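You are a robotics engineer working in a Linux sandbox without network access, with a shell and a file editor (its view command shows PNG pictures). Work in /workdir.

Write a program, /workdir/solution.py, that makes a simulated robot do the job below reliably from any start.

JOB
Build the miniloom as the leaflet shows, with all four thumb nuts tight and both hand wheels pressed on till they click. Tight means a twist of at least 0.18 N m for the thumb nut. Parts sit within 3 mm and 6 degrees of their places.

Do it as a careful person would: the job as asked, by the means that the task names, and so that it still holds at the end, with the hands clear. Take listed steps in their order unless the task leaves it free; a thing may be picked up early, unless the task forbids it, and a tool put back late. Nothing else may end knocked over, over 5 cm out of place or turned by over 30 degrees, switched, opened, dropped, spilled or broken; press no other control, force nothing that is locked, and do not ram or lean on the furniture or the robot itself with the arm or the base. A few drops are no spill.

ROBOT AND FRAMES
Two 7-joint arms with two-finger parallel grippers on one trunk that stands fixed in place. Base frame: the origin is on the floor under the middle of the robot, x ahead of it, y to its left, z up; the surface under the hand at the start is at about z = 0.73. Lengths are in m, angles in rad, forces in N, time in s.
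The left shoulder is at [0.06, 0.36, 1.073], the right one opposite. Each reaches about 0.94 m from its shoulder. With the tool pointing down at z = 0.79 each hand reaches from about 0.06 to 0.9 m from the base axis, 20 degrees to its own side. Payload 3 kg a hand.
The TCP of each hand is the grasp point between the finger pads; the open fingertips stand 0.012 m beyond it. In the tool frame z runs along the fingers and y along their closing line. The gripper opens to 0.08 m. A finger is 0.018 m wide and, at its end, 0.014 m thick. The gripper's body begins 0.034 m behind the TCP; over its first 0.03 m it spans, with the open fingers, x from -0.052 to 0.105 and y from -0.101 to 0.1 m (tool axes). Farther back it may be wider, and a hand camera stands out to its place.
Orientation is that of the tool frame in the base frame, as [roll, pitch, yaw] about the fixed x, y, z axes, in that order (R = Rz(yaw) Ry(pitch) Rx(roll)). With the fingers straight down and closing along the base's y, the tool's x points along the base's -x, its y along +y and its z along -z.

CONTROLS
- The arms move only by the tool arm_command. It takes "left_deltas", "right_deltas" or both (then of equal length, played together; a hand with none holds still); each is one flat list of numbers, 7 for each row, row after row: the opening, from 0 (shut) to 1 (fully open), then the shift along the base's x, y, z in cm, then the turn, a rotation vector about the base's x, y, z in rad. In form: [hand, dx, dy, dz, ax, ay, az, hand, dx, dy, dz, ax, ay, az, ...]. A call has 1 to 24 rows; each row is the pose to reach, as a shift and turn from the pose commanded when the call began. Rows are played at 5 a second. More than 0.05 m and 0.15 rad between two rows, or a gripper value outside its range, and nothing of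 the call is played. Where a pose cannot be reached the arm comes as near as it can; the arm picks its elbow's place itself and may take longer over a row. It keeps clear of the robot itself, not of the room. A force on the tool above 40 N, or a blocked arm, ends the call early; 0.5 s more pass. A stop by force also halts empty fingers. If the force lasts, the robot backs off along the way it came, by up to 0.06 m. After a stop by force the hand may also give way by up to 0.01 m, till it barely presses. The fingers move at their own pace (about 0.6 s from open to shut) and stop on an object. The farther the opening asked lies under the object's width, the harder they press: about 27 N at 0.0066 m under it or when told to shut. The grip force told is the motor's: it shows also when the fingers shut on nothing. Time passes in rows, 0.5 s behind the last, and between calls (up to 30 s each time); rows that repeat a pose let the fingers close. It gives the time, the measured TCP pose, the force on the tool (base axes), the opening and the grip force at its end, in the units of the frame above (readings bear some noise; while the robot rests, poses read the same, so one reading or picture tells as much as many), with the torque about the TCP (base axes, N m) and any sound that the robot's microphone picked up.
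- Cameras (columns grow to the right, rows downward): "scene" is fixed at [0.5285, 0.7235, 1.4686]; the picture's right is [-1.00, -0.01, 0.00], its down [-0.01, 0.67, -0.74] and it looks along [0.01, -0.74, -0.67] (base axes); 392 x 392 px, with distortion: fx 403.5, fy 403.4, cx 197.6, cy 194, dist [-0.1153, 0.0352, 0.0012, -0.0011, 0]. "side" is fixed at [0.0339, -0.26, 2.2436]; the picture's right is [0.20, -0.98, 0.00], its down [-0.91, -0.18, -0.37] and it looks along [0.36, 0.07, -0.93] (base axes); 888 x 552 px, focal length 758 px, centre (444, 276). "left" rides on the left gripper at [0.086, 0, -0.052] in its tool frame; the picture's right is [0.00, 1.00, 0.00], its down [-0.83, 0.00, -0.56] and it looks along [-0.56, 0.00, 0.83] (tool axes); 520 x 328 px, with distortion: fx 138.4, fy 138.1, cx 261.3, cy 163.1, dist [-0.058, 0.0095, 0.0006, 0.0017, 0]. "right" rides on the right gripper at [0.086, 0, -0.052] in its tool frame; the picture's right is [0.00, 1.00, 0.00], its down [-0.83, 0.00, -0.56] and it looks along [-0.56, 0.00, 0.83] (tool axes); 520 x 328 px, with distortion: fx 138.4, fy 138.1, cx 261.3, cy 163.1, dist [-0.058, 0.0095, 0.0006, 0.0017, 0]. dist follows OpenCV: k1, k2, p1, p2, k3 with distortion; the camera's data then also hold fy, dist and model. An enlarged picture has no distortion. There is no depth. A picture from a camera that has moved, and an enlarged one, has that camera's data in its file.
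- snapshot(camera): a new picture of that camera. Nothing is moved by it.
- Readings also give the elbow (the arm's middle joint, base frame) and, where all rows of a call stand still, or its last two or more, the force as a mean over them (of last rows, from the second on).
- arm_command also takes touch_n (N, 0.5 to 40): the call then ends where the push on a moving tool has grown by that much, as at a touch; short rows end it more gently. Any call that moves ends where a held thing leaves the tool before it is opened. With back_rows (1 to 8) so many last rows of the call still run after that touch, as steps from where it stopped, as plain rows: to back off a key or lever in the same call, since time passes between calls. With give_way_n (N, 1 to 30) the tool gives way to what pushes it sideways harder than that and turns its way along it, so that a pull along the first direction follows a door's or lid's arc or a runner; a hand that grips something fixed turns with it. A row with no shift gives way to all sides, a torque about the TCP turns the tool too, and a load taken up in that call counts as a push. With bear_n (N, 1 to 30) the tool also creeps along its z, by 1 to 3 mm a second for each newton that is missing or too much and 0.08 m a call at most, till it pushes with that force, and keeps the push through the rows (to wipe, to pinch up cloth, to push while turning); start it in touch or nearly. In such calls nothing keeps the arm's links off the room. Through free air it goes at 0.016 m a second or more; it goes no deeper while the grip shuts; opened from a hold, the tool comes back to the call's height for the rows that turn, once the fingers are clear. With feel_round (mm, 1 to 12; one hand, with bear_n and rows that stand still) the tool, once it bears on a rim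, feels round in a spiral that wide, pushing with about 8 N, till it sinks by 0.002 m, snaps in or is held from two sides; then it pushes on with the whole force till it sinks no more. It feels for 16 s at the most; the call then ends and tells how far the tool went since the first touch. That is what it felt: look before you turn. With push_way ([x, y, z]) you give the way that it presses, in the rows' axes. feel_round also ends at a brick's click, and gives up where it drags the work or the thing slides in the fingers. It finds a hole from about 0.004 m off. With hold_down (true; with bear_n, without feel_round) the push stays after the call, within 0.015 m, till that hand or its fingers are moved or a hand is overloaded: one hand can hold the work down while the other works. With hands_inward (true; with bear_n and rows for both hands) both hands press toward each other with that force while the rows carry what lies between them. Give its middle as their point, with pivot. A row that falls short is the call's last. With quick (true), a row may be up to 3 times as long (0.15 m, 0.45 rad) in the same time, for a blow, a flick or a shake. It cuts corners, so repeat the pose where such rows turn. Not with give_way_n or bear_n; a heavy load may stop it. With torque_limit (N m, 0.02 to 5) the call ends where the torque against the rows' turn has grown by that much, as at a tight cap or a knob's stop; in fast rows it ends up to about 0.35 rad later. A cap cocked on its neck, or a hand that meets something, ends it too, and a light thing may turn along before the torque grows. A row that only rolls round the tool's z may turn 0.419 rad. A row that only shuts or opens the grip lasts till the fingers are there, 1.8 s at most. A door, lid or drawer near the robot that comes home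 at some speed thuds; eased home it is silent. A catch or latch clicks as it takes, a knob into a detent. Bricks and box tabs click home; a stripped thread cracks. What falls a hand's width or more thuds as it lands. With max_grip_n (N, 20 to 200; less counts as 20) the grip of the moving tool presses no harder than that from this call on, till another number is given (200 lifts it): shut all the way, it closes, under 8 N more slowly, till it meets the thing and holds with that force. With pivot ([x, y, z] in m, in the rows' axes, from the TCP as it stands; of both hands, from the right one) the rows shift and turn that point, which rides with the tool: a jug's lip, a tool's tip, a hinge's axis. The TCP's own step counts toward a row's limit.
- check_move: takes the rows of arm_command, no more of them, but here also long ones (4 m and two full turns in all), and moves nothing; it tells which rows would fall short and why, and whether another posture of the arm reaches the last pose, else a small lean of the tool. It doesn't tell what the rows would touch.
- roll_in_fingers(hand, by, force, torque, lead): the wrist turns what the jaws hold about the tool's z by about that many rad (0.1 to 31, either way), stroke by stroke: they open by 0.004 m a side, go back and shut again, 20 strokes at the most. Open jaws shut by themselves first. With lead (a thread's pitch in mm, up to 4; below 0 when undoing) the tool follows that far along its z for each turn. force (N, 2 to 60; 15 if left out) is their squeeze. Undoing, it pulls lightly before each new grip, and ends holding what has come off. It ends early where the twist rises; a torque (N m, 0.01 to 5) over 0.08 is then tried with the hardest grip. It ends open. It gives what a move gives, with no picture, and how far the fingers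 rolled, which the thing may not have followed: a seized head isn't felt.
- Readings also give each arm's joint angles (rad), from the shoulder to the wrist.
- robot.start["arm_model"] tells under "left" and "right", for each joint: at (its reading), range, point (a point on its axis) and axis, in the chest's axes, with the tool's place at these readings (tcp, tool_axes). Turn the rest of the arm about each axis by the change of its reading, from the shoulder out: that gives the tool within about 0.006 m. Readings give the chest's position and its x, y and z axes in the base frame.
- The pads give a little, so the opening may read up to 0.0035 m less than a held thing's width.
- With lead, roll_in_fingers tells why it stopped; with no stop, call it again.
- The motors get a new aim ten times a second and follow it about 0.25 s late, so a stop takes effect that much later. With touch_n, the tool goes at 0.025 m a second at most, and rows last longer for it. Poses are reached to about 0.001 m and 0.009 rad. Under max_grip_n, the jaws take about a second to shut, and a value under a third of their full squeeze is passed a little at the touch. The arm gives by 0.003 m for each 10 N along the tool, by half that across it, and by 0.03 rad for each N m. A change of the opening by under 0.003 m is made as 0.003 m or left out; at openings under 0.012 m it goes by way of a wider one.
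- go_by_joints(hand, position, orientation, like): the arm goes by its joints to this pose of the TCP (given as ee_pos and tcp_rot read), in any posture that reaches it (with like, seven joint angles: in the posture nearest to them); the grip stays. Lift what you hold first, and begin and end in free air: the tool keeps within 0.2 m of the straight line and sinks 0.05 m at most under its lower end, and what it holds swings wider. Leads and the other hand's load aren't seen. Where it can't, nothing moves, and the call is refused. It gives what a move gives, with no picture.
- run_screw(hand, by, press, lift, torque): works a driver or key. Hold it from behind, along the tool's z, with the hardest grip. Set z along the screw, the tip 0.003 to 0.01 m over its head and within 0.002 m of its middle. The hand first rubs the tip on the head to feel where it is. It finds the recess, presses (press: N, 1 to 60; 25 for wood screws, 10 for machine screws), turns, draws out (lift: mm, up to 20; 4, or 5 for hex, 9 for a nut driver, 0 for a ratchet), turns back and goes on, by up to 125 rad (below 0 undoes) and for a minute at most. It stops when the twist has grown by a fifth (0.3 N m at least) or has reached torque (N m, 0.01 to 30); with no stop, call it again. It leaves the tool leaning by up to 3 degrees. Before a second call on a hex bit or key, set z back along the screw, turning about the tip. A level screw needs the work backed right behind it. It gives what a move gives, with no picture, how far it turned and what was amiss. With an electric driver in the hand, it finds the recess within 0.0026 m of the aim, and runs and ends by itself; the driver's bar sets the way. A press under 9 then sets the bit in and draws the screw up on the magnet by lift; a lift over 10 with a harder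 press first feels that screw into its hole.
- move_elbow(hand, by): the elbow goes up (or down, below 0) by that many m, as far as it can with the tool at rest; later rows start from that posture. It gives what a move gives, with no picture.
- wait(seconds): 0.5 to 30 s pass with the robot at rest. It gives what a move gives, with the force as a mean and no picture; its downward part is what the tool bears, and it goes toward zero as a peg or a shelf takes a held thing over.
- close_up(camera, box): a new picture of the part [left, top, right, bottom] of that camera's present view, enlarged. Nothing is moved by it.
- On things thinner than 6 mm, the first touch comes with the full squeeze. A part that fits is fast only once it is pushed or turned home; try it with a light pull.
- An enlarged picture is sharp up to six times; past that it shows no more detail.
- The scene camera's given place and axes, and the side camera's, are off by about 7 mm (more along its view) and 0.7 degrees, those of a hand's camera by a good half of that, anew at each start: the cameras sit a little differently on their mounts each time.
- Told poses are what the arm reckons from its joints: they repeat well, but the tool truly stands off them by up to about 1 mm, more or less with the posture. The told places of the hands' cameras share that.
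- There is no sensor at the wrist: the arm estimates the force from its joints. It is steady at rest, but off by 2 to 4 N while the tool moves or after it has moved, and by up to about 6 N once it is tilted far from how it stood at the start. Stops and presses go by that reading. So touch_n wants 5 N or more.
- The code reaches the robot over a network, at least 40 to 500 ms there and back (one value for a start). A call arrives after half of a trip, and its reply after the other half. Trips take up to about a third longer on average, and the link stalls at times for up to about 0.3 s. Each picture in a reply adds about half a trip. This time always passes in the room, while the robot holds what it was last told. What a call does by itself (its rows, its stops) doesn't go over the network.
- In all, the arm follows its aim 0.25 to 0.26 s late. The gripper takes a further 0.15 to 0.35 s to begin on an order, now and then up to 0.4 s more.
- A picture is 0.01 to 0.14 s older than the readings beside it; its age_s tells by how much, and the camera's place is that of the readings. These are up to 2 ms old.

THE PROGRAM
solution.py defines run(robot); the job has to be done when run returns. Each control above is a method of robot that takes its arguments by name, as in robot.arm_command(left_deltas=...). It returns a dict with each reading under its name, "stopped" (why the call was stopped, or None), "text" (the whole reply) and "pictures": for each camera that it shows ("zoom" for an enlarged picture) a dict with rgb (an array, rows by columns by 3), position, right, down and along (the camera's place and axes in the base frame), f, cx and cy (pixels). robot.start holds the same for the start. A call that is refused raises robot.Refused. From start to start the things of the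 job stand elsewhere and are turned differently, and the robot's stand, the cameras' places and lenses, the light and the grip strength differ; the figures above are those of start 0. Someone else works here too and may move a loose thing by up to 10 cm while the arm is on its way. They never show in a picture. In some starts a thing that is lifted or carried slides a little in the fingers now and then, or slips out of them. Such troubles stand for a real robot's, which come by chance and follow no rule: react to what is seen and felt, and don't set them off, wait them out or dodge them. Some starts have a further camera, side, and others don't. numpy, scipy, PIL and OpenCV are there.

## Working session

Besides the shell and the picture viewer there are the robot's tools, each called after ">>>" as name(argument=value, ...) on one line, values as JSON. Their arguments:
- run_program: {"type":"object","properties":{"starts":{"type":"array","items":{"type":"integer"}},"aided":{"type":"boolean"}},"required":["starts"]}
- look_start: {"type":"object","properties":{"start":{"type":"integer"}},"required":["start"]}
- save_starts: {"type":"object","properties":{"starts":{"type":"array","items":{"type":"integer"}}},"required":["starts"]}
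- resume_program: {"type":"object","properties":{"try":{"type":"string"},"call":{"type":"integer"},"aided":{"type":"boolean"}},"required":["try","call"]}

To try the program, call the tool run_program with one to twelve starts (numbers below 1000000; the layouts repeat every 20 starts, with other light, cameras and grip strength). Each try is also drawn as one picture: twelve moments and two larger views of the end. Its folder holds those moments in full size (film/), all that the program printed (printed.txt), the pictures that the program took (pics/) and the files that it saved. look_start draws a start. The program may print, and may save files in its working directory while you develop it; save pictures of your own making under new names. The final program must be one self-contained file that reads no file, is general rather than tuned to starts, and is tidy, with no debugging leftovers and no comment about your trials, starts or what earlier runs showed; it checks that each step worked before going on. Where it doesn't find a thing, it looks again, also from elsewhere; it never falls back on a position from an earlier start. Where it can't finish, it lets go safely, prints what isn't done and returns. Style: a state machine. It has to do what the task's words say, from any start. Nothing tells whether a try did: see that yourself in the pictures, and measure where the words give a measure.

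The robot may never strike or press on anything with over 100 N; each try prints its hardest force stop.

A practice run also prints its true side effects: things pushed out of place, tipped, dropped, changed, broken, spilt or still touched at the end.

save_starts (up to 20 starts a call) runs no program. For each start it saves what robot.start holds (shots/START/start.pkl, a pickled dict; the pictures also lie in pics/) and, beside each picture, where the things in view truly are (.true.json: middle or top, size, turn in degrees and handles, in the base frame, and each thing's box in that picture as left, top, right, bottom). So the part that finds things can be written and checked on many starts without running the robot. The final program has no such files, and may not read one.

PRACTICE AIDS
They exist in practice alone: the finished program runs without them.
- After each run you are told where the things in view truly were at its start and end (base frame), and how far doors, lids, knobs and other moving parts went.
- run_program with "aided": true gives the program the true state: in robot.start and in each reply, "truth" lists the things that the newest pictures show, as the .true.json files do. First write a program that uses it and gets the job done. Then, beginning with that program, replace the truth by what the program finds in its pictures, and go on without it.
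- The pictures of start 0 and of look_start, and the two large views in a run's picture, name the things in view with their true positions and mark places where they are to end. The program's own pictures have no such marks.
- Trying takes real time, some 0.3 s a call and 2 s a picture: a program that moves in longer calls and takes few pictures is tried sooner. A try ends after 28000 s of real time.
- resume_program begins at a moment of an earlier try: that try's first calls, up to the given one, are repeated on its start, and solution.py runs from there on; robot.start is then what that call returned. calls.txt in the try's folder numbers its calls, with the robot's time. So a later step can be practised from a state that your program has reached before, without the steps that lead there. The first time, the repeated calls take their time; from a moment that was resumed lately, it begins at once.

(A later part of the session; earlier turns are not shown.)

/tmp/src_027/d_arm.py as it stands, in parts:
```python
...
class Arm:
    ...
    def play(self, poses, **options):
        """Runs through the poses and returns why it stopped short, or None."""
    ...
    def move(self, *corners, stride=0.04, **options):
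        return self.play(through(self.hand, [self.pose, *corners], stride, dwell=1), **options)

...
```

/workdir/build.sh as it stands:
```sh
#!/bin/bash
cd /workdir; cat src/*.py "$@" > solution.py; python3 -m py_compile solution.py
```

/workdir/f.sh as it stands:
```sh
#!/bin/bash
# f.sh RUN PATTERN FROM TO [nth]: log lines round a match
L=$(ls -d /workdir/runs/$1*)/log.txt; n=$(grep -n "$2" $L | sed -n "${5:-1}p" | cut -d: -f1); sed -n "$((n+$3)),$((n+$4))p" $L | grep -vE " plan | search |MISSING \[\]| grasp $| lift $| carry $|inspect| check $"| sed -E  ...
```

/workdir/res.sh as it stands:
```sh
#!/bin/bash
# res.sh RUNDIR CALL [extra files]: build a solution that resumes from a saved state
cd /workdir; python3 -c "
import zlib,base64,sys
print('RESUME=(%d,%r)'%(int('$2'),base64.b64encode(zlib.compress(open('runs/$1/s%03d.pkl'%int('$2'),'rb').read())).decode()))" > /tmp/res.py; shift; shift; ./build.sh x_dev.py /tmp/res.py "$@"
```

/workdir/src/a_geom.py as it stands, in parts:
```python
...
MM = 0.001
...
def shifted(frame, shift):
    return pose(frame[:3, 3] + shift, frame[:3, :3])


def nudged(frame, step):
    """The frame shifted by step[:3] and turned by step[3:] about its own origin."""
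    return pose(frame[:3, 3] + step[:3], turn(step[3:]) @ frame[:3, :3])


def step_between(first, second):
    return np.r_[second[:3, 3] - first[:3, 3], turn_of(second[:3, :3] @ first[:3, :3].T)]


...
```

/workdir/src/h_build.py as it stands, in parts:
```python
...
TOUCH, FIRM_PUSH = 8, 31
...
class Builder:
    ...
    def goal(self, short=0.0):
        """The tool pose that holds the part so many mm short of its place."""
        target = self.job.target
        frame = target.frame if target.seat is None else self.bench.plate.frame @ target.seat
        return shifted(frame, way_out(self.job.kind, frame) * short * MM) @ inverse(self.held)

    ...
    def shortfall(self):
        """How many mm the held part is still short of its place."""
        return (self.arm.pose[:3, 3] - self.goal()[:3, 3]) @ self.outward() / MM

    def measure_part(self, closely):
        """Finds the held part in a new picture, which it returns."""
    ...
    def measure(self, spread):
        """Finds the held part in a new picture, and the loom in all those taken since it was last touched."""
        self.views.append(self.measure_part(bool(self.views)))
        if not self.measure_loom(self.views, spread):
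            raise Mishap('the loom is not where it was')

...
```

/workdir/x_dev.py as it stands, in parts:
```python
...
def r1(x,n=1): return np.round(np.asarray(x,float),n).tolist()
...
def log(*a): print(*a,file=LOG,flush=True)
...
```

>>> run_program(starts=[83,60,61,62,64,65,66,67,68,74,77,78])

```text
start 83: the program ran to its end; ended at 551 s after 263 calls; force stops 1, the hardest at 40 N; side effects: none; picture: runs/029_start83/film.png
truly, at the start (base frame, m): side frame middle [0.43, 0.245, 0.79], turned -90.0 degrees; keeper strip middle [0.423, 0.294, 0.735], turned -88.0 degrees; cross rail middle [0.42, 0.349, 0.736], turned 2.0 degrees; loom beam middle [0.524, 0.418, 0.743], turned -87.0 degrees; heddle block middle [0.229, 0.077, 0.76], turned -54.0 degrees; side frame middle [0.43, -0.115, 0.79], turned -90.0 degrees; keeper strip middle [0.389, -0.168, 0.735], turned -91.0 degrees; cross rail middle [0.383, -0.217, 0.736], turned -7.0 degrees; loom beam middle [0.524, -0.287, 0.743], turned -90.0 degrees; heddle block middle [0.245, -0.237, 0.76], turned -139.0 degrees; stretcher middle [0.43, 0.468, 0.747], turned 0.0 degrees; small heddle middle [0.43, -0.338, 0.773], turned 0.0 degrees; thumb nut middle [0.226, 0.2, 0.736], turned 171.0 degrees; thumb nut middle [0.26, 0.314, 0.736], turned 122.0 degrees; hand wheel middle [0.25, 0.44, 0.761], turned 90.0 degrees; thumb nut middle [0.326, -0.284, 0.736], turned 105.0 degrees
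truly, at the end (base frame, m): side frame middle [0.403, 0.16, 0.807], turned -91.0 degrees; keeper strip middle [0.419, 0.294, 0.735], turned -88.0 degrees; cross rail middle [0.42, 0.349, 0.736], turned 2.0 degrees; loom beam middle [0.338, 0.058, 0.801], turned 1.0 degrees; heddle block middle [0.213, 0.071, 0.76], turned 0.0 degrees; side frame middle [0.403, -0.025, 0.794], turned -90.0 degrees; keeper strip middle [0.403, -0.025, 0.821], turned 91.0 degrees; cross rail middle [0.383, -0.217, 0.736], turned -7.0 degrees; loom beam middle [0.468, 0.059, 0.801], turned -1.0 degrees; heddle block middle [0.245, -0.237, 0.76], turned -139.0 degrees; stretcher middle [0.403, 0.064, 0.782], turned -90.0 degrees; small heddle middle [0.43, -0.338, 0.773], turned 0.0 degrees; thumb nut middle [0.226, 0.2, 0.736], turned 171.0 degrees; thumb nut middle [0.26, 0.314, 0.736], turned 122.0 degrees; hand wheel middle [0.25, 0.44, 0.761], turned 90.0 degrees; thumb nut middle [0.326, -0.284, 0.736], turned 105.0 degrees
insert: the keeper does not go in
withdraw: stopped in row 1 (left hand): the arm was blocked (arm near the robot's body); the commanded pose is now the measured one
withdraw: stopped in row 1 (left hand): the arm was blocked (arm near the robot's body); the commanded pose is now the measured one
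set_down: something is in the way of the keeper
carry: no way leads there
not fitted: keeper, rail, rail, nut, nut, nut, nut, wheel, wheel, block, block, heddle

start 60: the program ran to its end; ended at 1522 s after 784 calls; force stops 0; side effects: none; picture: runs/029_start60/film.png
truly, at the start (base frame, m): side frame middle [0.68, 0.045, 0.79], turned -90.0 degrees; keeper strip middle [0.691, 0.092, 0.735], turned -87.0 degrees; cross rail middle [0.703, 0.141, 0.736], turned 1.0 degrees; loom beam middle [0.703, 0.22, 0.743], turned -97.0 degrees; heddle block middle [0.602, 0.313, 0.76], turned -46.0 degrees; side frame middle [0.68, -0.315, 0.79], turned -90.0 degrees; keeper strip middle [0.657, -0.391, 0.735], turned 79.0 degrees; cross rail middle [0.752, -0.667, 0.736], turned 151.0 degrees; loom beam middle [0.679, -0.475, 0.743], turned -101.0 degrees; heddle block middle [0.505, -0.469, 0.76], turned 53.0 degrees; stretcher middle [0.68, 0.268, 0.747], turned 0.0 degrees; small heddle middle [0.68, -0.538, 0.773], turned 0.0 degrees; thumb nut middle [0.473, -0.066, 0.736], turned -161.0 degrees; thumb nut middle [0.481, -0.122, 0.736], turned -179.0 degrees; hand wheel middle [0.5, 0.24, 0.761], turned 90.0 degrees; thumb nut middle [0.498, -0.61, 0.736], turned -148.0 degrees
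truly, at the end (base frame, m): side frame middle [0.64, -0.032, 0.794], turned -88.0 degrees; keeper strip middle [0.64, -0.032, 0.821], turned 92.0 degrees; cross rail middle [0.75, -0.119, 0.832], turned 92.0 degrees; loom beam middle [0.578, -0.129, 0.795], turned 2.0 degrees; heddle block middle [0.641, -0.032, 0.847], turned 92.0 degrees; side frame middle [0.645, -0.212, 0.794], turned -88.0 degrees; keeper strip middle [0.645, -0.213, 0.821], turned 92.0 degrees; cross rail middle [0.535, -0.125, 0.832], turned -88.0 degrees; loom beam middle [0.708, -0.126, 0.795], turned 1.0 degrees; heddle block middle [0.645, -0.213, 0.847], turned 92.0 degrees; stretcher middle [0.643, -0.123, 0.775], turned -88.0 degrees; small heddle middle [0.643, -0.125, 0.841], turned 91.0 degrees; thumb nut middle [0.748, -0.029, 0.844], turned -123.0 degrees; thumb nut middle [0.753, -0.209, 0.844], turned 104.0 degrees; hand wheel middle [0.711, -0.229, 0.795], turned -179.0 degrees; thumb nut middle [0.532, -0.035, 0.844], turned 167.0 degrees
The miniloom is built.

start 61: the program ran to its end; ended at 581 s after 278 calls; force stops 4, the hardest at 48 N; side effects: none; picture: runs/029_start61/film.png
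truly, at the start (base frame, m): side frame middle [0.63, 0.145, 0.79], turned -90.0 degrees; keeper strip middle [0.674, 0.423, 0.735], turned 103.0 degrees; cross rail middle [0.727, 0.193, 0.736], turned -2.0 degrees; loom beam middle [0.68, 0.305, 0.743], turned -90.0 degrees; heddle block middle [0.604, 0.108, 0.76], turned -84.0 degrees; side frame middle [0.63, -0.215, 0.79], turned -90.0 degrees; keeper strip middle [0.61, -0.271, 0.735], turned -88.0 degrees; cross rail middle [0.687, -0.542, 0.736], turned -29.0 degrees; loom beam middle [0.658, -0.36, 0.743], turned -75.0 degrees; heddle block middle [0.437, -0.498, 0.76], turned 160.0 degrees; stretcher middle [0.63, 0.368, 0.747], turned 0.0 degrees; small heddle middle [0.63, -0.438, 0.773], turned 0.0 degrees; thumb nut middle [0.501, 0.328, 0.736], turned 81.0 degrees; thumb nut middle [0.511, 0.407, 0.736], turned 59.0 degrees; hand wheel middle [0.45, 0.34, 0.761], turned 90.0 degrees; thumb nut middle [0.497, -0.578, 0.736], turned -83.0 degrees
truly, at the end (base frame, m): side frame middle [0.601, 0.063, 0.794], turned 89.0 degrees; keeper strip middle [0.674, 0.423, 0.735], turned 103.0 degrees; cross rail middle [0.727, 0.193, 0.736], turned -2.0 degrees; loom beam middle [0.535, -0.032, 0.802], turned 0.0 degrees; heddle block middle [0.604, 0.108, 0.76], turned -84.0 degrees; side frame middle [0.599, -0.116, 0.806], turned -91.0 degrees; keeper strip middle [0.604, -0.299, 0.735], turned 90.0 degrees; cross rail middle [0.687, -0.542, 0.736], turned -29.0 degrees; loom beam middle [0.664, -0.033, 0.802], turned -1.0 degrees; heddle block middle [0.437, -0.498, 0.76], turned 160.0 degrees; stretcher middle [0.6, -0.028, 0.782], turned -91.0 degrees; small heddle middle [0.63, -0.438, 0.773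], turned 0.0 degrees; thumb nut middle [0.501, 0.328, 0.736], turned 81.0 degrees; thumb nut middle [0.511, 0.407, 0.736], turned 59.0 degrees; hand wheel middle [0.45, 0.34, 0.761], turned 90.0 degrees; thumb nut middle [0.497, -0.578, 0.736], turned -83.0 degrees
sight: stopped in row 7 (right hand): the held thing left the tool; the commanded pose is now the measured one
align: stopped in row 6 (right hand): the force on the tool passed its limit at 43 N (the readings are from after the stop); the commanded pose is now the measured one
align: stopped in row 6 (right hand): the force on the tool passed its limit at 42 N (the readings are from after the stop); the commanded pose is now the measured one
set_down: something is in the way of the keeper
set_down: something is in the way of the keeper
set_down: something is in the way of the keeper
not fitted: keeper, keeper, rail, rail, nut, nut, nut, nut, wheel, wheel, block, block, heddle

start 62: the program ran to its end; ended at 1583 s after 804 calls; force stops 0; side effects: none; picture: runs/029_start62/film.png
truly, at the start (base frame, m): side frame middle [0.53, 0.045, 0.79], turned -90.0 degrees; keeper strip middle [0.508, 0.103, 0.735], turned -83.0 degrees; cross rail middle [0.592, 0.158, 0.736], turned -1.0 degrees; loom beam middle [0.5, 0.217, 0.743], turned -88.0 degrees; heddle block middle [0.388, 0.3, 0.76], turned -155.0 degrees; side frame middle [0.53, -0.315, 0.79], turned -90.0 degrees; keeper strip middle [0.442, -0.361, 0.735], turned -89.0 degrees; cross rail middle [0.485, -0.419, 0.736], turned 174.0 degrees; loom beam middle [0.524, -0.48, 0.743], turned -90.0 degrees; heddle block middle [0.343, -0.152, 0.76], turned 164.0 degrees; stretcher middle [0.53, 0.268, 0.747],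 turned 0.0 degrees; small heddle middle [0.53, -0.538, 0.773], turned 0.0 degrees; thumb nut middle [0.319, 0.113, 0.736], turned -13.0 degrees; thumb nut middle [0.332, -0.038, 0.736], turned -44.0 degrees; hand wheel middle [0.35, 0.24, 0.761], turned 90.0 degrees; thumb nut middle [0.688, -0.433, 0.736], turned -17.0 degrees
truly, at the end (base frame, m): side frame middle [0.507, -0.042, 0.794], turned -91.0 degrees; keeper strip middle [0.507, -0.042, 0.821], turned -91.0 degrees; cross rail middle [0.613, -0.134, 0.832], turned -91.0 degrees; loom beam middle [0.441, -0.136, 0.795], turned -1.0 degrees; heddle block middle [0.504, -0.221, 0.847], turned 89.0 degrees; side frame middle [0.505, -0.221, 0.794], turned -91.0 degrees; keeper strip middle [0.504, -0.221, 0.821], turned -91.0 degrees; cross rail middle [0.398, -0.13, 0.832], turned -91.0 degrees; loom beam middle [0.571, -0.138, 0.795], turned -1.0 degrees; heddle block middle [0.507, -0.042, 0.847], turned -91.0 degrees; stretcher middle [0.506, -0.132, 0.775], turned -91.0 degrees; small heddle middle [0.505, -0.131, 0.841], turned 89.0 degrees; thumb nut middle [0.399, -0.04, 0.844], turned 83.0 degrees; thumb nut middle [0.615, -0.043, 0.844], turned -14.0 degrees; hand wheel middle [0.569, -0.241, 0.795], turned -1.0 degrees; thumb nut middle [0.613, -0.223, 0.844], turned 140.0 degrees
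sight: stopped in row 4 (left hand): the held thing left the tool; the commanded pose is now the measured one
The miniloom is built.

start 64: the program ran to its end; ended at 2039 s after 943 calls; force stops 0; side effects: none; picture: runs/029_start64/film.png
truly, at the start (base frame, m): side frame middle [0.58, 0.145, 0.79], turned -90.0 degrees; keeper strip middle [0.593, 0.102, 0.735], turned -92.0 degrees; cross rail middle [0.691, 0.254, 0.736], turned -6.0 degrees; loom beam middle [0.552, 0.32, 0.743], turned -95.0 degrees; heddle block middle [0.375, 0.055, 0.76], turned 108.0 degrees; side frame middle [0.58, -0.215, 0.79], turned -90.0 degrees; keeper strip middle [0.583, -0.275, 0.735], turned -82.0 degrees; cross rail middle [0.572, -0.334, 0.736], turned 0.0 degrees; loom beam middle [0.603, -0.39, 0.743], turned -85.0 degrees; heddle block middle [0.375, -0.139, 0.76], turned -28.0 degrees; stretcher middle [0.58, 0.368, 0.747], turned 0.0 degrees; small heddle middle [0.58, -0.438, 0.773], turned 0.0 degrees; thumb nut middle [0.743, 0.173, 0.736], turned 102.0 degrees; thumb nut middle [0.445, 0.401, 0.736], turned 167.0 degrees; hand wheel middle [0.4, 0.34, 0.761], turned 90.0 degrees; thumb nut middle [0.376, 0.01, 0.736], turned 68.0 degrees
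truly, at the end (base frame, m): side frame middle [0.548, -0.127, 0.794], turned -93.0 degrees; keeper strip middle [0.557, 0.054, 0.821], turned 87.0 degrees; cross rail middle [0.445, -0.032, 0.832], turned -92.0 degrees; loom beam middle [0.487, -0.04, 0.795], turned -2.0 degrees; heddle block middle [0.548, -0.127, 0.847], turned -93.0 degrees; side frame middle [0.556, 0.053, 0.794], turned -93.0 degrees; keeper strip middle [0.548, -0.126, 0.821], turned -93.0 degrees; cross rail middle [0.66, -0.042, 0.832], turned -93.0 degrees; loom beam middle [0.617, -0.045, 0.795], turned -3.0 degrees; heddle block middle [0.557, 0.054, 0.847], turned -93.0 degrees; stretcher middle [0.552, -0.037, 0.775], turned -93.0 degrees; small heddle middle [0.552, -0.036, 0.841], turned 87.0 degrees; thumb nut middle [0.441, -0.122, 0.844], turned 22.0 degrees; thumb nut middle [0.449, 0.058, 0.844], turned -145.0 degrees; hand wheel middle [0.483, -0.143, 0.795], turned -2.0 degrees; thumb nut middle [0.664, 0.048, 0.844], turned 19.0 degrees
carry: stopped in row 12 (left hand): the held thing left the tool; the commanded pose is now the measured one
sight: stopped in row 3 (right hand): the held thing left the tool; the commanded pose is now the measured one
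approach: the arm fell short
lay_down: the block had to be laid down
The miniloom is built.

start 65: the program ran to its end; ended at 1462 s after 796 calls; force stops 0; side effects: none; picture: runs/029_start65/film.png
truly, at the start (base frame, m): side frame middle [0.68, 0.095, 0.79], turned -90.0 degrees; keeper strip middle [0.631, 0.149, 0.735], turned -91.0 degrees; cross rail middle [0.707, 0.193, 0.736], turned 0.0 degrees; loom beam middle [0.689, 0.266, 0.743], turned -92.0 degrees; heddle block middle [0.469, -0.102, 0.76], turned 28.0 degrees; side frame middle [0.68, -0.265, 0.79], turned -90.0 degrees; keeper strip middle [0.68, -0.32, 0.735], turned -90.0 degrees; cross rail middle [0.66, -0.359, 0.736], turned -1.0 degrees; loom beam middle [0.647, -0.424, 0.743], turned -91.0 degrees; heddle block middle [0.485, -0.335, 0.76], turned -156.0 degrees; stretcher middle [0.641, 0.348, 0.745], turned -2.0 degrees; small heddle middle [0.68, -0.488, 0.773], turned 0.0 degrees; thumb nut middle [0.502, 0.345, 0.736], turned -152.0 degrees; thumb nut middle [0.473, 0.21, 0.736], turned 110.0 degrees; hand wheel middle [0.5, 0.29, 0.761], turned 90.0 degrees; thumb nut middle [0.625, -0.591, 0.736], turned -114.0 degrees
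truly, at the end (base frame, m): side frame middle [0.658, 0.006, 0.794], turned -90.0 degrees; keeper strip middle [0.658, 0.006, 0.821], turned 90.0 degrees; cross rail middle [0.765, -0.085, 0.832], turned -90.0 degrees; loom beam middle [0.592, -0.089, 0.795], turned 0.0 degrees; heddle block middle [0.657, 0.006, 0.847], turned 89.0 degrees; side frame middle [0.656, -0.173, 0.794], turned -90.0 degrees; keeper strip middle [0.655, -0.174, 0.821], turned 90.0 degrees; cross rail middle [0.549, -0.083, 0.832], turned 90.0 degrees; loom beam middle [0.722, -0.089, 0.795], turned -1.0 degrees; heddle block middle [0.656, -0.174, 0.847], turned -90.0 degrees; stretcher middle [0.657, -0.084, 0.775], turned -90.0 degrees; small heddle middle [0.657, -0.083, 0.841], turned 90.0 degrees; thumb nut middle [0.766, 0.006, 0.844], turned -171.0 degrees; thumb nut middle [0.55, 0.007, 0.844], turned 32.0 degrees; hand wheel middle [0.721, -0.193, 0.795], turned -1.0 degrees; thumb nut middle [0.764, -0.174, 0.844], turned -138.0 degrees
sight: stopped in row 5 (left hand): the held thing left the tool; the commanded pose is now the measured one
sight: stopped in row 11 (left hand): the held thing left the tool; the commanded pose is now the measured one
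The miniloom is built.

start 66: the program ran to its end; ended at 1506 s after 770 calls; force stops 0; side effects: none; picture: runs/029_start66/film.png
truly, at the start (base frame, m): side frame middle [0.58, 0.145, 0.79], turned -90.0 degrees; keeper strip middle [0.543, 0.203, 0.735], turned -89.0 degrees; cross rail middle [0.59, 0.249, 0.736], turned 4.0 degrees; loom beam middle [0.626, 0.31, 0.743], turned -95.0 degrees; heddle block middle [0.384, 0.075, 0.76], turned 79.0 degrees; side frame middle [0.58, -0.215, 0.79], turned -90.0 degrees; keeper strip middle [0.695, -0.274, 0.735], turned 100.0 degrees; cross rail middle [0.548, -0.586, 0.736], turned 110.0 degrees; loom beam middle [0.532, -0.355, 0.743], turned -95.0 degrees; heddle block middle [0.376, -0.35, 0.76], turned 35.0 degrees; stretcher middle [0.58, 0.368, 0.747], turned 0.0 degrees; small heddle middle [0.58, -0.438, 0.773], turned 0.0 degrees; thumb nut middle [0.384, 0.396, 0.736], turned -128.0 degrees; thumb nut middle [0.411, 0.255, 0.736], turned -52.0 degrees; hand wheel middle [0.4, 0.34, 0.761], turned 90.0 degrees; thumb nut middle [0.471, -0.27, 0.736], turned -162.0 degrees
truly, at the end (base frame, m): side frame middle [0.554, 0.066, 0.794], turned -86.0 degrees; keeper strip middle [0.554, 0.067, 0.821], turned 94.0 degrees; cross rail middle [0.668, -0.017, 0.832], turned -86.0 degrees; loom beam middle [0.496, -0.033, 0.795], turned 4.0 degrees; heddle block middle [0.555, 0.067, 0.847], turned 94.0 degrees; side frame middle [0.566, -0.113, 0.794], turned -86.0 degrees; keeper strip middle [0.567, -0.113, 0.821], turned 94.0 degrees; cross rail middle [0.453, -0.031, 0.832], turned -86.0 degrees; loom beam middle [0.625, -0.024, 0.795], turned 4.0 degrees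; heddle block middle [0.566, -0.113, 0.847], turned -86.0 degrees; stretcher middle [0.56, -0.024, 0.775], turned -86.0 degrees; small heddle middle [0.56, -0.023, 0.841], turned 94.0 degrees; thumb nut middle [0.662, 0.074, 0.844], turned -147.0 degrees; thumb nut middle [0.446, 0.059, 0.844], turned -17.0 degrees; hand wheel middle [0.503, -0.136, 0.795], turned 4.0 degrees; thumb nut middle [0.458, -0.12, 0.844], turned -132.0 degrees
The miniloom is built.

start 67: the program ran to its end; ended at 716 s after 294 calls; force stops 3, the hardest at 129 N; side effects: none; picture: runs/029_start67/film.png
truly, at the start (base frame, m): side frame middle [0.43, 0.145, 0.79], turned -90.0 degrees; keeper strip middle [0.508, 0.194, 0.735], turned 92.0 degrees; cross rail middle [0.435, 0.257, 0.736], turned 4.0 degrees; loom beam middle [0.469, 0.327, 0.743], turned -78.0 degrees; heddle block middle [0.25, 0.292, 0.76], turned -166.0 degrees; side frame middle [0.43, -0.215, 0.79], turned -90.0 degrees; keeper strip middle [0.4, -0.265, 0.735], turned -87.0 degrees; cross rail middle [0.413, -0.536, 0.736], turned 164.0 degrees; loom beam middle [0.438, -0.385, 0.743], turned -91.0 degrees; heddle block middle [0.393, -0.325, 0.76], turned 170.0 degrees; stretcher middle [0.473, 0.394, 0.745], turned 2.0 degrees; small heddle middle [0.43, -0.438, 0.773], turned 0.0 degrees; thumb nut middle [0.23, 0.075, 0.736], turned 68.0 degrees; thumb nut middle [0.305, 0.104, 0.736], turned -80.0 degrees; hand wheel middle [0.25, 0.34, 0.761], turned 90.0 degrees; thumb nut middle [0.215, -0.219, 0.736], turned 29.0 degrees
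truly, at the end (base frame, m): side frame middle [0.394, 0.051, 0.794], turned -91.0 degrees; keeper strip middle [0.395, 0.051, 0.821], turned -91.0 degrees; cross rail middle [0.435, 0.257, 0.736], turned 4.0 degrees; loom beam middle [0.333, -0.044, 0.802], turned 3.0 degrees; heddle block middle [0.25, 0.292, 0.76], turned -166.0 degrees; side frame middle [0.402, -0.131, 0.807], turned -88.0 degrees; keeper strip middle [0.399, -0.145, 0.82], turned -88.0 degrees; cross rail middle [0.413, -0.536, 0.736], turned 164.0 degrees; loom beam middle [0.463, -0.045, 0.802], turned 2.0 degrees; heddle block middle [0.393, -0.325, 0.76], turned 170.0 degrees; stretcher middle [0.398, -0.038, 0.782], turned 92.0 degrees; small heddle middle [0.348, -0.438, 0.772], turned 0.0 degrees; thumb nut middle [0.23, 0.075, 0.736], turned 68.0 degrees; thumb nut middle [0.305, 0.104, 0.736], turned -80.0 degrees; hand wheel middle [0.25, 0.34, 0.761], turned 90.0 degrees; thumb nut middle [0.215, -0.219, 0.736], turned 29.0 degrees
insert: the keeper does not go in
insert: the loom is not where it was
set_down: something is in the way of the keeper
carry: stopped in row 3 (right hand): the force on the tool passed its limit at 129 N (the readings are from after the stop); the commanded pose is now the measured one
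carry: stopped in row 4 (right hand): the force on the tool passed its limit at 42 N (the readings are from after the stop); the commanded pose is now the measured one
not fitted: keeper, rail, rail, nut, nut, nut, nut, wheel, wheel, block, block, heddle

start 68: the program ran to its end; ended at 1940 s after 966 calls; force stops 0; side effects: none; picture: runs/029_start68/film.png
truly, at the start (base frame, m): side frame middle [0.58, 0.095, 0.79], turned -90.0 degrees; keeper strip middle [0.572, 0.148, 0.735], turned -90.0 degrees; cross rail middle [0.58, 0.202, 0.736], turned 0.0 degrees; loom beam middle [0.596, 0.257, 0.743], turned -84.0 degrees; heddle block middle [0.386, 0.02, 0.76], turned -49.0 degrees; side frame middle [0.58, -0.265, 0.79], turned -90.0 degrees; keeper strip middle [0.57, -0.312, 0.735], turned -91.0 degrees; cross rail middle [0.488, -0.366, 0.736], turned -3.0 degrees; loom beam middle [0.612, -0.436, 0.743], turned -86.0 degrees; heddle block middle [0.374, -0.192, 0.76], turned 34.0 degrees; stretcher middle [0.58, 0.318, 0.747], turned 0.0 degrees; small heddle middle [0.58, -0.488, 0.773], turned 0.0 degrees; thumb nut middle [0.369, -0.09, 0.736], turned 108.0 degrees; thumb nut middle [0.433, 0.201, 0.736], turned -39.0 degrees; hand wheel middle [0.4, 0.29, 0.761], turned 90.0 degrees; thumb nut middle [0.445, -0.428, 0.736], turned -98.0 degrees
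truly, at the end (base frame, m): side frame middle [0.557, 0.013, 0.794], turned -89.0 degrees; keeper strip middle [0.556, 0.013, 0.821], turned 91.0 degrees; cross rail middle [0.666, -0.077, 0.832], turned -90.0 degrees; loom beam middle [0.493, -0.083, 0.795], turned 1.0 degrees; heddle block middle [0.556, 0.013, 0.847], turned 91.0 degrees; side frame middle [0.558, -0.167, 0.794], turned -89.0 degrees; keeper strip middle [0.559, -0.167, 0.821], turned 90.0 degrees; cross rail middle [0.45, -0.078, 0.832], turned 91.0 degrees; loom beam middle [0.623, -0.082, 0.795], turned 0.0 degrees; heddle block middle [0.559, -0.167, 0.847], turned 90.0 degrees; stretcher middle [0.558, -0.077, 0.775], turned -90.0 degrees; small heddle middle [0.558, -0.08, 0.841], turned 91.0 degrees; thumb nut middle [0.665, 0.014, 0.844], turned -173.0 degrees; thumb nut middle [0.449, 0.012, 0.844], turned -19.0 degrees; hand wheel middle [0.494, -0.186, 0.795], turned 1.0 degrees; thumb nut middle [0.666, -0.165, 0.844], turned 67.0 degrees
sight: stopped in row 5 (right hand): the held thing left the tool; the commanded pose is now the measured one
grasp: the hand touched something over the block
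carry: the arm fell short
carry: the arm fell short
a thumb nut did not prove tight

start 74: the program ran to its end; ended at 1600 s after 862 calls; force stops 0; side effects: none; picture: runs/029_start74/film.png
truly, at the start (base frame, m): side frame middle [0.58, 0.095, 0.79], turned -90.0 degrees; keeper strip middle [0.64, 0.147, 0.735], turned 97.0 degrees; cross rail middle [0.564, 0.207, 0.736], turned 1.0 degrees; loom beam middle [0.546, 0.271, 0.743], turned -100.0 degrees; heddle block middle [0.424, 0.209, 0.76], turned 121.0 degrees; side frame middle [0.58, -0.265, 0.79], turned -90.0 degrees; keeper strip middle [0.566, -0.553, 0.735], turned 97.0 degrees; cross rail middle [0.7, -0.36, 0.736], turned 12.0 degrees; loom beam middle [0.576, -0.437, 0.743], turned -90.0 degrees; heddle block middle [0.429, -0.411, 0.76], turned 163.0 degrees; stretcher middle [0.495, 0.337, 0.745], turned 4.0 degrees; small heddle middle [0.58, -0.488, 0.773], turned 0.0 degrees; thumb nut middle [0.374, -0.037, 0.736], turned -151.0 degrees; thumb nut middle [0.361, 0.33, 0.736], turned 111.0 degrees; hand wheel middle [0.4, 0.29, 0.761], turned 90.0 degrees; thumb nut middle [0.417, -0.323, 0.736], turned 57.0 degrees
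truly, at the end (base frame, m): side frame middle [0.554, 0.008, 0.794], turned 90.0 degrees; keeper strip middle [0.554, 0.009, 0.821], turned -90.0 degrees; cross rail middle [0.663, -0.082, 0.832], turned -90.0 degrees; loom beam middle [0.49, -0.087, 0.795], turned 1.0 degrees; heddle block middle [0.555, -0.172, 0.847], turned -90.0 degrees; side frame middle [0.555, -0.172, 0.794], turned -90.0 degrees; keeper strip middle [0.556, -0.172, 0.821], turned -90.0 degrees; cross rail middle [0.447, -0.083, 0.832], turned 90.0 degrees; loom beam middle [0.62, -0.087, 0.795], turned 0.0 degrees; heddle block middle [0.554, 0.009, 0.847], turned 91.0 degrees; stretcher middle [0.555, -0.082, 0.775], turned -90.0 degrees; small heddle middle [0.555, -0.082, 0.841], turned 90.0 degrees; thumb nut middle [0.662, 0.009, 0.844], turned -53.0 degrees; thumb nut middle [0.663, -0.171, 0.844], turned 73.0 degrees; hand wheel middle [0.491, -0.191, 0.795], turned 1.0 degrees; thumb nut middle [0.447, -0.172, 0.844], turned -145.0 degrees
lift: stopped in row 6 (left hand): the held thing left the tool; the commanded pose is now the measured one
grasp: the hand touched something over the keeper
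sight: stopped in row 4 (right hand): the held thing left the tool; the commanded pose is now the measured one
The miniloom is built.

start 77: the program ran to its end; ended at 1904 s after 877 calls; force stops 1, the hardest at 52 N; side effects: none; picture: runs/029_start77/film.png
truly, at the start (base frame, m): side frame middle [0.58, 0.145, 0.79], turned -90.0 degrees; keeper strip middle [0.548, 0.18, 0.735], turned -90.0 degrees; cross rail middle [0.382, 0.01, 0.736], turned 97.0 degrees; loom beam middle [0.685, 0.281, 0.743], turned -88.0 degrees; heddle block middle [0.576, 0.231, 0.76], turned -48.0 degrees; side frame middle [0.58, -0.215, 0.79], turned -90.0 degrees; keeper strip middle [0.521, -0.537, 0.735], turned -86.0 degrees; cross rail middle [0.616, -0.27, 0.736], turned 5.0 degrees; loom beam middle [0.568, -0.394, 0.743], turned -84.0 degrees; heddle block middle [0.475, -0.325, 0.76], turned 119.0 degrees; stretcher middle [0.558, 0.411, 0.745], turned -20.0 degrees; small heddle middle [0.58, -0.438, 0.773], turned 0.0 degrees; thumb nut middle [0.47, 0.311, 0.736], turned -18.0 degrees; thumb nut middle [0.375, 0.181, 0.736], turned -164.0 degrees; hand wheel middle [0.4, 0.34, 0.761], turned 90.0 degrees; thumb nut middle [0.371, -0.133, 0.736], turned 2.0 degrees
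truly, at the end (base frame, m): side frame middle [0.555, 0.072, 0.794], turned -92.0 degrees; keeper strip middle [0.554, 0.072, 0.821], turned -92.0 degrees; cross rail middle [0.659, -0.021, 0.832], turned 88.0 degrees; loom beam middle [0.487, -0.022, 0.795], turned -2.0 degrees; heddle block middle [0.554, 0.072, 0.847], turned -92.0 degrees; side frame middle [0.55, -0.108, 0.794], turned -92.0 degrees; keeper strip middle [0.549, -0.108, 0.821], turned -92.0 degrees; cross rail middle [0.444, -0.015, 0.832], turned 88.0 degrees; loom beam middle [0.617, -0.026, 0.795], turned -2.0 degrees; heddle block middle [0.55, -0.108, 0.847], turned 88.0 degrees; stretcher middle [0.553, -0.018, 0.775], turned -92.0 degrees; small heddle middle [0.552, -0.021, 0.841], turned 88.0 degrees; thumb nut middle [0.442, -0.105, 0.844], turned -96.0 degrees; thumb nut middle [0.447, 0.075, 0.844], turned 154.0 degrees; hand wheel middle [0.614, -0.129, 0.795], turned 178.0 degrees; thumb nut middle [0.663, 0.068, 0.844], turned 7.0 degrees
insert: the heddle does not go in
insert: the heddle does not go in
The miniloom is built.

start 78: the program ran to its end; ended at 1613 s after 848 calls; force stops 0; side effects: none; picture: runs/029_start78/film.png
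truly, at the start (base frame, m): side frame middle [0.68, 0.145, 0.79], turned -90.0 degrees; keeper strip middle [0.707, 0.204, 0.735], turned -92.0 degrees; cross rail middle [0.718, 0.11, 0.736], turned -179.0 degrees; loom beam middle [0.617, 0.261, 0.743], turned -84.0 degrees; heddle block middle [0.47, -0.048, 0.76], turned 155.0 degrees; side frame middle [0.68, -0.215, 0.79], turned -90.0 degrees; keeper strip middle [0.656, -0.276, 0.735], turned -88.0 degrees; cross rail middle [0.68, -0.318, 0.736], turned 0.0 degrees; loom beam middle [0.659, -0.366, 0.743], turned -92.0 degrees; heddle block middle [0.597, -0.58, 0.76], turned 76.0 degrees; stretcher middle [0.699, 0.412, 0.745], turned -5.0 degrees; small heddle middle [0.68, -0.438, 0.773], turned 0.0 degrees; thumb nut middle [0.479, 0.081, 0.736], turned 47.0 degrees; thumb nut middle [0.623, 0.33, 0.736], turned -48.0 degrees; hand wheel middle [0.5, 0.34, 0.761], turned 90.0 degrees; thumb nut middle [0.679, -0.494, 0.736], turned 144.0 degrees
truly, at the end (base frame, m): side frame middle [0.647, -0.128, 0.794], turned -87.0 degrees; keeper strip middle [0.638, 0.052, 0.821], turned -87.0 degrees; cross rail middle [0.75, -0.033, 0.832], turned -87.0 degrees; loom beam middle [0.578, -0.047, 0.795], turned 3.0 degrees; heddle block middle [0.638, 0.052, 0.847], turned -87.0 degrees; side frame middle [0.638, 0.052, 0.794], turned -87.0 degrees; keeper strip middle [0.647, -0.128, 0.821], turned 93.0 degrees; cross rail middle [0.535, -0.044, 0.832], turned 93.0 degrees; loom beam middle [0.708, -0.04, 0.795], turned 3.0 degrees; heddle block middle [0.648, -0.128, 0.847], turned 92.0 degrees; stretcher middle [0.643, -0.038, 0.775], turned -87.0 degrees; small heddle middle [0.643, -0.041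, 0.841], turned 93.0 degrees; thumb nut middle [0.746, 0.057, 0.844], turned 67.0 degrees; thumb nut middle [0.53, 0.046, 0.844], turned -168.0 degrees; hand wheel middle [0.713, -0.143, 0.795], turned 4.0 degrees; thumb nut middle [0.755, -0.122, 0.844], turned 159.0 degrees
grasp: the hand touched something over the keeper
grasp: the hand touched something over the block
The miniloom is built.
```

```bash
cd /workdir; for s in 83 61 67; do echo == $s; ./f.sh 029_start$s "approach == .* frame" 0 22 2; done
```

```text
== 83
88 t160 approach == right frame mid 20 pitch 0 cost 0.5 from [25 -180 -4] to [-0 -90 0] 
   locate frame [0.87 0.88 0.84] [-0.3 -0.4 -0 -0 0 -0.2]
99 t184 sight short 16.1 err [24.4 -90.6 0 3.6 -3.4 0.6] F [0.5 -0.5 -1.9] w 16.0
   held [0.96 0.92] 151 [-0.4 0.3 -0.2 -0.1 -4.5 0.6]
   loom [0.93 0.88] 343 [-0.7 0.1 0.4 0 -1.1 0.9]
102 t187 align short 35.7 err [0 39.5 0 -5.7 8.5 -1.6] F [0.9 0.4 -2] w 16.0
   held [0.97 0.92] 131 [0.1 -0.1 -0.1 -0.2 -1.3 -1.1]
   loom [0.91 0.88] 356 [-0.9 0.2 0.4 0.3 -1.5 -1.1]
104 t191 insert short 18.3 err [0.9 -0.1 0 1 0.3 1.6] F [0.4 -0.7 -3.2] w 16.0 q [0.7 0.3 0.1 2.5 -0.1 0.4 -2.3]
   stop: stopped in row 9 (right hand): touch
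      at [0.1 -0.1 0.3]
106 t195 release short 0.3 err [0.1 -0.1 0 1 0.3 1.6] F [1.6 1.1 -2.6] w 16.0
   loom [0.95 0.9] 660 [-0.9 -0 0.4 0 -0.8 1]
   locate frame [0.91 0.98 0.75] [-0.1 0 -0 -0 -0 -0.1]
109 t199 approach == left stretcher mid -20 pitch 0 cost 1.5 from [25 403 12] to [-1 -0 40] 
   locate stretcher [0.97 1 0.94] [0.1 0.5 0.1 0 -0 -0.1]
== 61
79 t162 approach == left frame mid 20 pitch 0 cost 0.7 from [26 180 -3] to [0 90 0] 
   locate frame [0.72 0.78 0.52] [-0.6 0.5 -0.1 -0 0 10.6]
89 t183 sight short 16.8 err [64.7 90.1 0 6.7 -6.6 -3130.9] F [-0.1 0.7 -3.4] w 15.8
   reach: left hand out of reach approached as far as the arm can: row 1
   held [0.99 0.95] 147 [0.9 -0.1 -0.1 0.4 0.1 -4.4]
   loom [0.97 0.95] 361 [0.1 0.2 0.6 -0.5 -0.8 7.1]
95 t195 align short 34.7 err [1.8 -40 0 -4.7 -4.3 -7.6] F [-1.6 0.7 -3.6] w 15.8
   held [0.98 0.95] 149 [0.3 0.1 0.1 0.1 0 -0.7]
   loom [0.93 0.91] 367 [0 -0 0.5 -0.4 -1.5 8.5]
97 t198 insert short 18.6 err [0.7 0.6 0 -0.8 5.4 0.6] F [0.3 1.3 -1.8] w 15.8 q [0.4 0.5 0.1 2 -0.1 0.6 -2.5]
   stop: stopped in row 8 (left hand): touch
      at [0.3 0.1 3.5]
   feel: the left tool went since the first touch: [0.0004 0.004 -0.0014]
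   held [0.98 0.95] 151 [-1.5 -0.1 -0.8 0 -7.3 -1.4]
   loom [0.94 0.93] 143 [-3.2 0.9 -0.4 -0.1 -0.7 -3.5]
102 t221 align short 20.1 err [0.8 2.9 0 1.2 7.9 27] F [0.3 1.1 -2.9] w 15.8
   held [0.98 0.94] 147 [-0.4 -0 -0.4 -0.1 -2.3 0.5]
   loom [0.91 0.78] 282 [-3.4 1.4 -0.3 -0.6 -0.8 -0.7]
104 t224 insert short 18.7 err [0.3 -0.5 0 -2.6 5.3 0.7] F [0 1.5 -1.9] w 15.8 q [0.4 0.5 0.2 2 -0.1 0.6 -2.5]
== 67
70 t150 approach == left frame mid 20 pitch 0 cost 0.5 from [25 180 -3] to [-0 90 1] 
   locate frame [0.8 0.83 0.76] [0.3 -0.3 -0.1 0 0 4.1]
81 t177 sight short 15.4 err [26.2 88.9 0 5.1 1.3 10.3] F [-0.7 0.2 -1.8] w 16.1
   held [0.96 0.9] 155 [-0.5 0.8 0.5 0.6 -7.7 -3.1]
   loom [0.97 0.96] 358 [1.5 -0.3 0.2 0.1 0.3 8.6]
84 t181 align short 35.4 err [-1.1 -39.9 0 2.1 5.4 -7.5] F [-0.7 1.4 -0.7] w 16.1
   held [0.96 0.89] 139 [-0.2 0.1 -0.1 0.3 1 -1.4]
   loom [0.95 0.94] 358 [1.6 -0.4 0.2 -0.5 -0.2 8.4]
86 t185 insert short 18.0 err [-0.7 -0.3 0 1.9 4.9 3] F [-0.2 -1.5 -0.9] w 16.1 q [0.6 0.2 0.1 2.6 -0.1 0.4 -2.3]
   stop: stopped in row 6 (left hand): touch
      at [-0.2 0.2 11.2]
   stop: stopped in row 3 (left hand): it sank and bears again or is held from two sides; the commanded pose is now th
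   feel: the left tool went since the first touch: [-0.0011 0.0005 0.0005] | stopped in row 3 (left hand): it sank and bears again or is held from two
      at [-1.2 0.5 0.4]
89 t195 release short 0.4 err [-1.2 0.5 0 -7.2 -7.1 -2.1] F [-1.1 -0.7 -0.7] w 16.1
   loom [0.95 0.93] 664 [0.3 -0.6 0.1 -0.7 0.7 8.9]
   locate frame [0.93 0.97 0.82] [-0.3 0.1 -0 0 0 -1.4]
```

```bash
cd /workdir && for s in 83 67; do echo == $s; W=135 ./f.sh 029_start$s "approach == .* keeper" 0 36 2 | grep -v "stop: .*touch\|stop: .*sank"; done
```

```text
== 83
199 t373 approach == left keeper mid -30 pitch 0 cost 1.7 from [18 229 -15] to [-1 89 71] 
   reach: right hand out of reach approached as far as the arm can: row 1
   locate keeper [0.95 0.98 0.92] [-1.3 0.2 0.2 -0 0 -0.9]
211 t396 sight short -67.0 err [78.1 141 0 2.7 -1.7 -3103.5] F [-1 0.7 -1] w 15.5
   held [0.96 0.9] 167 [0.1 -0.2 -0.6 0 0.5 1.6]
   loom [0.93 0.92] 328 [-0.9 -1.7 0.4 -0.6 -0.8 -6.6]
215 t405 align short 57.6 err [-0.7 0.8 0 4.2 -5.7 3.5] F [-0.5 1.7 -0.8] w 15.5
   held [0.98 0.96] 167 [-0.2 -0 -0.2 0 -3.2 0.4]
   loom [0.93 0.92] 616 [-0.8 -1.8 0.5 -0.8 -1 -6.5]
217 t407 insert short 40.5 err [-0.7 -0.2 0 2.4 5.3 -2] F [-0.6 0.8 0] w 15.5 q [0.3 -0.1 0.3 2.8 0.1 0.4 0.5]
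      at [0.8 -0.1 26.4]
   feel: the left tool went since the first touch: [-0.0004 0.0036 -0.0016] | stopped in row 3 (left hand): it sank and bears again or 
      at [0.5 3.5 22.3]
   feel: the left tool went since the first touch: [-0.0016 -0.0004 -0.0001] | stopped in row 3 (left hand): it sank and bears again or
      at [-0.9 2.4 22.1]
   held [0.98 0.97] 218 [0.7 -0.3 3.3 -0.1 147.2 -3.2]
   loom [0.89 0.84] 303 [-2.6 -1 0.3 -0.4 -0.4 7.7]
223 t425 align short 46.5 err [3.3 1.5 0 -5.7 151.8 -8.5] F [0.1 0.1 -4.7] w 15.5
   held [0.95 0.94] 233 [0.3 -0 2.2 0.1 69.4 1.9]
   loom [0.81 0.76] 654 [-2.7 -1 0.4 -0.6 -0.9 7.8]
   held [0.93 0.88] 244 [0.7 0.6 2.4 -0.2 89.8 -0.9]
   loom [0.89 0.84] 954 [-2.8 -0.3 0.9 -0.3 -0.4 5.7]
   held [0.97 0.96] 207 [1.6 -0.3 4 0.1 115.5 -0.2]
   loom [0.88 0.79] 1279 [-2.8 -0.1 1 0 -0.1 5.8]
229 t434 insert short 38.7 err [0.5 0.4 0 4.3 110.3 5.2] F [2.5 -0.4 6.5] w 15.5 q [-0.3 -0.1 0.8 2.9 -0.8 0.1 1.3]
      at [-0.8 -0.6 39.2]
      at [-0.3 -0.8 37.9]
   feel: the left tool went since the first touch: [-0.0008 0.0004 -0.0009]
== 67
207 t452 approach == right keeper mid -30 pitch 0 cost 1.9 from [-5 -231 -15] to [-7 -87 72] 
   reach: left hand out of reach approached as far as the arm can: row 1
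   locate keeper [0.97 0.99 0.94] [-0.6 0.2 0.1 0 -0 -0.1]
221 t482 sight short -67.1 err [61.2 -141.6 0 -9 -3.4 -3108.7] F [-2.6 -2.6 -2.1] w 15.6
   held [0.93 0.88] 186 [0.2 -0.3 -0.3 0.1 7.1 -1.9]
   loom [0.88 0.83] 304 [-9.6 3.5 0.3 0.3 -0.8 15.7]
225 t492 align short 58.6 err [1.2 -0.4 0 -6.1 9.8 1.8] F [-0.8 -1.2 -0.2] w 15.6
   held [0.96 0.89] 160 [-0.3 -0.1 0.2 0 1.5 -0]
   loom [0.9 0.87] 572 [-9.7 3.6 0.1 0.1 -0.7 14.6]
227 t494 insert short 39.8 err [-0.2 -0.3 0 -3.7 -4.8 2.9] F [0.4 -0.8 -0.3] w 15.6 q [0.5 -0 0.2 2.8 -0 0.4 0.7]
      at [0.9 -0.1 34.8]
   feel: the right tool went since the first touch: [-0.0009 -0.0005 -0.0068] | stopped in row 3 (right hand): it sank and bears again 
      at [-0.8 -0.8 13.7]
   feel: the right tool went since the first touch: [-0.0015 -0.0027 -0.0012]
   held [0.99 0.96] 165 [0.8 0.3 -5 0.1 -111.3 -0.3]
   loom [0.91 0.88] 284 [-12 1.1 0.1 0.2 -0.1 -5.2]
233 t524 align short 43.0 err [-3.8 -0.5 0 -12.7 -156.6 18.3] F [-0.7 -1.4 -0.3] w 15.6
   held [0.97 0.96] 143 [0.2 -0 0.1 0.1 4.6 -1]
   loom [0.91 0.87] 520 [-12 0.9 0.1 0.1 -0.2 -5.5]
235 t527 insert short 40.6 err [-0.2 -0 0 0.4 3.1 3.1] F [-0.3 -1.3 -0.9] w 15.6 q [0.5 -0 0.1 2.7 0.1 0.5 0.5]
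      at [0.3 0.4 34.9]
   feel: the right tool went since the first touch: [0.0011 0.0006 -0.012] | stopped in row 3 (right hand): it sank and bears again or 
      at [1.3 1 23]
   feel: the right tool went since the first touch: [-0.0021 -0.0024 -0.0007]
   held [0.79 0.75] 162 [1.1 0.1 0.1 0 26.2 -1]
   loom [0.89 0.82] 261 [-14.2 -2.3 -0.1 -0.1 0.4 -23.9]
241 t555 align short 41.4 err [0.1 -0.5 0 -0.3 107.8 -21.9] F [0.6 0.9 -5.9] w 15.6
   held [0.94 0.93] 153 [-1.1 0 1.1 0.5 75.2 -2]
   loom [0.88 0.81] 518 [-14.2 -2.4 0 -0 0.3 -24.7]
```

```bash
cd /workdir; cat > ins.py <<'E'
import sys,glob,re
kind=sys.argv[1]
for d in sorted(sum([glob.glob(f'runs/{p}*') for p in sys.argv[2:]],[])):
    out=[];on=False;st=''
    for l in open(d+'/log.txt'):
        w=l.split()
        if l[0].isdigit():
            st=w[3]
            if st=='approach': on=w[6]==kind and 'ASIDE' not in l; tag=f"| {w[5][0]}{w[8]},{w[10]}:"
            if on and st=='insert': out+=[tag,f'#{w[0]}']; tag=''
            if on and st in('release','screw','press') and out and out[-1][:1]!='=': out.append('='+w[5])
        elif on and st=='insert':
            if w[0]=='at': out.append(f"{float(w[3][:-1]):.0f}")
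            if w[0]=='feel:': out.append('f')
    if out: print(d[14:],*filter(None,out))
E
python3 ins.py keeper 027 029; echo; python3 ins.py rail 027 029
```

```text
50 | l-30,0: #249 =-0.1 | r-30,0: #295 =0.5
52 | r-30,0: #235 =0.1 | r-30,0: #254 =0.2
53 | l-30,0: #233 =0.5 | r116,12: #296 35 f -0 =-0.3
54 | l-30,0: #201 =0.2 | r54,25: #224 1 =1.2
55 | l-30,0: #221 34 f -0 =-0.5 | r-74,-12: #245 =0.0
57 | r-45,0: #285 =-0.9 | l-90,0: #306 8 f f 3 #314 2 =1.6
58 | l-30,0: #303 =0.6 | r-30,0: #384 =-1.3
59 | l-30,0: #206 0 =0.5 | r-30,0: #227 =0.3
63 | r-30,0: #251 =-0.2 | l-30,0: #297 0 =0.3
60 | r-30,0: #182 35 f -0 =-0.3 | l-30,0: #205 =0.0
61 | r-30,0: #227 13 f 12 #238 45 42 f 37 f 30 f 14 f
62 | r-30,0: #179 0 =0.2 | l-30,0: #219 =0.4
64 | r-30,0: #197 24 f f -0 #205 1 =1.4 | l-30,0: #225 =-0.4
65 | l-30,0: #196 =0.1 | r-74,-12: #219 -0 =-0.5
66 | r-30,0: #188 =-0.0 | l-30,0: #210 =0.6
67 | l-45,0: #195 11 f 10 #202 =0.5 | r-30,0: #227 35 f 14 f #235 35 f 23 f #247 41 41 f f #261 36 20 f 20
68 | l-30,0: #186 =0.1 | r-30,0: #209 =-0.1
74 | l-30,0: #226 =-0.1 | r54,25: #250 0 =0.1
77 | r-30,0: #215 =-0.1 | l-90,0: #237 =-0.1
78 | l-30,0: #231 =0.4 | r-30,0: #254 =0.0
83 | r-30,0: #186 35 f 22 f 22 #194 0 =0.2 | l-30,0: #217 26 f 22 f 22 #229 39 38 f #240 f f 31 f

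50 | l-12,0: #315 =0.3 | r-59,-12: #357 =0.2
52 | l-12,0: #275 =-0.0 | r-12,0: #321 =-0.5
53 | l-12,0: #338 =0.0 | r-12,0: #360 =-0.4
54 | r-12,0: #245 -0 =-0.4 | l-12,0: #285 =-0.3
55 | l-12,0: #265 =-0.3 | l-12,0: #313 =-0.2
57 | r-12,0: #360 -1 =-0.7 | l-54,-25: #380 1 =0.7
58 | r-12,0: #471 =-0.8 | l-28,-12: #491 =0.2
59 | r-12,0: #270 =-0.5 | l-12,0: #290 =-0.2
63 | r-12,0: #343 -0 =-0.4 | l-12,0: #362 =-0.5
60 | r-12,0: #229 -0 =-0.1 | r-28,-12: #248 =-1.7
62 | r-12,0: #239 -0 =-0.3 | l-12,0: #260 =-0.5
64 | l-12,0: #244 =0.1 | r-59,-12: #266 =-0.7
65 | r-12,0: #238 -0 =-0.3 | l-11,-25: #259 =-0.6
66 | r-12,0: #233 =-0.7 | l-12,0: #254 =-0.1
68 | r-12,0: #227 =-1.1 | l-12,0: #248 =-0.4
74 | r-12,0: #271 =-1.5 | l-12,0: #292 =0.8
77 | r-12,0: #259 =-0.9 | l-54,-25: #279 14 f 3 #286 0 =0.5
78 | r-12,0: #272 =-0.5 | l-12,-12: #292 =-0.7
```

```bash
cd /workdir; sed -n 215,220p runs/029_start83/calls.txt | cut -c1-100; cat > /tmp/e1.py <<'E'
def EXP(B,n):
    a=B.arm; entry=B.entries[0]
    def err(off=np.zeros(6)): return r1(step_between(nudged(B.goal(B.shortfall()),off),a.pose)[[0,1,3,4,5]]*1e3)
    def trial(dx,dy,dyaw,dither):
        B.views=[]; a.move(B.goal(entry+15),B.goal(entry+5),stride=.005); B.measure(4); B.measure(2.5)
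        off=np.array([dx,dy,0,0,0,dyaw])*1e-3; g=lambda s:nudged(B.goal(s),off)
        a.move(g(entry+2.5),stride=.003,touch_n=TOUCH); e1=err(off); h=B.held.copy()
        if dither:
            P=[shifted(g(s),dither*MM*np.array([np.cos(t),np.sin(t),0])) for s,t in zip(np.linspace(entry+1,entry-4,19),np.arange(19)*np.pi/3)]
            s=a.play(P+[g(entry-6)]*2,touch_n=12)
        else: s=a.move(g(entry+2),g(entry-6),stride=.003,touch_n=TOUCH)
        e2=err(off); F=r1(a.force,0); sh=B.shortfall(); B.measure_part(True); piv=step_between(h,B.held)[4]*1e3
        print((dx,dy,dyaw),dither,'e1',e1,'e2',e2[:2],e2[4],'F',F,f'sh {sh:.0f} piv {piv:.0f}','STOP' if s else '')
        ok=abs(piv)<15 and not s
        if ok and abs(B.goal()[2,0])>.04: a.move(B.goal(-1),stride=.003,touch_n=10); B.measure_part(True)
        a.move(shifted(a.pose,Z*(entry+10-B.shortfall())*MM),stride=.004)
    for o in [(0,0,0)]*3+[(1,0,0),(-1,0,0),(0,1,0),(0,-1,0),(0,0,8),(0,0,-8),(1.8,0,0),(-1.8,0,0),(0,1.8,0),(0,-1.8,0)]:
        for d in (0,1.2):
            trial(*o,d)
            if abs(B.goal()[2,0])>.06: trial(0,0,0,1.2)
E
./res.sh 029_start83 217 /tmp/e1.py
```

```text
215 404.9 s close_up
216 407.0 s arm_command
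217 407.1 s close_up
218 408.5 s arm_command
219 410.8 s arm_command
220 418.7 s arm_command
```

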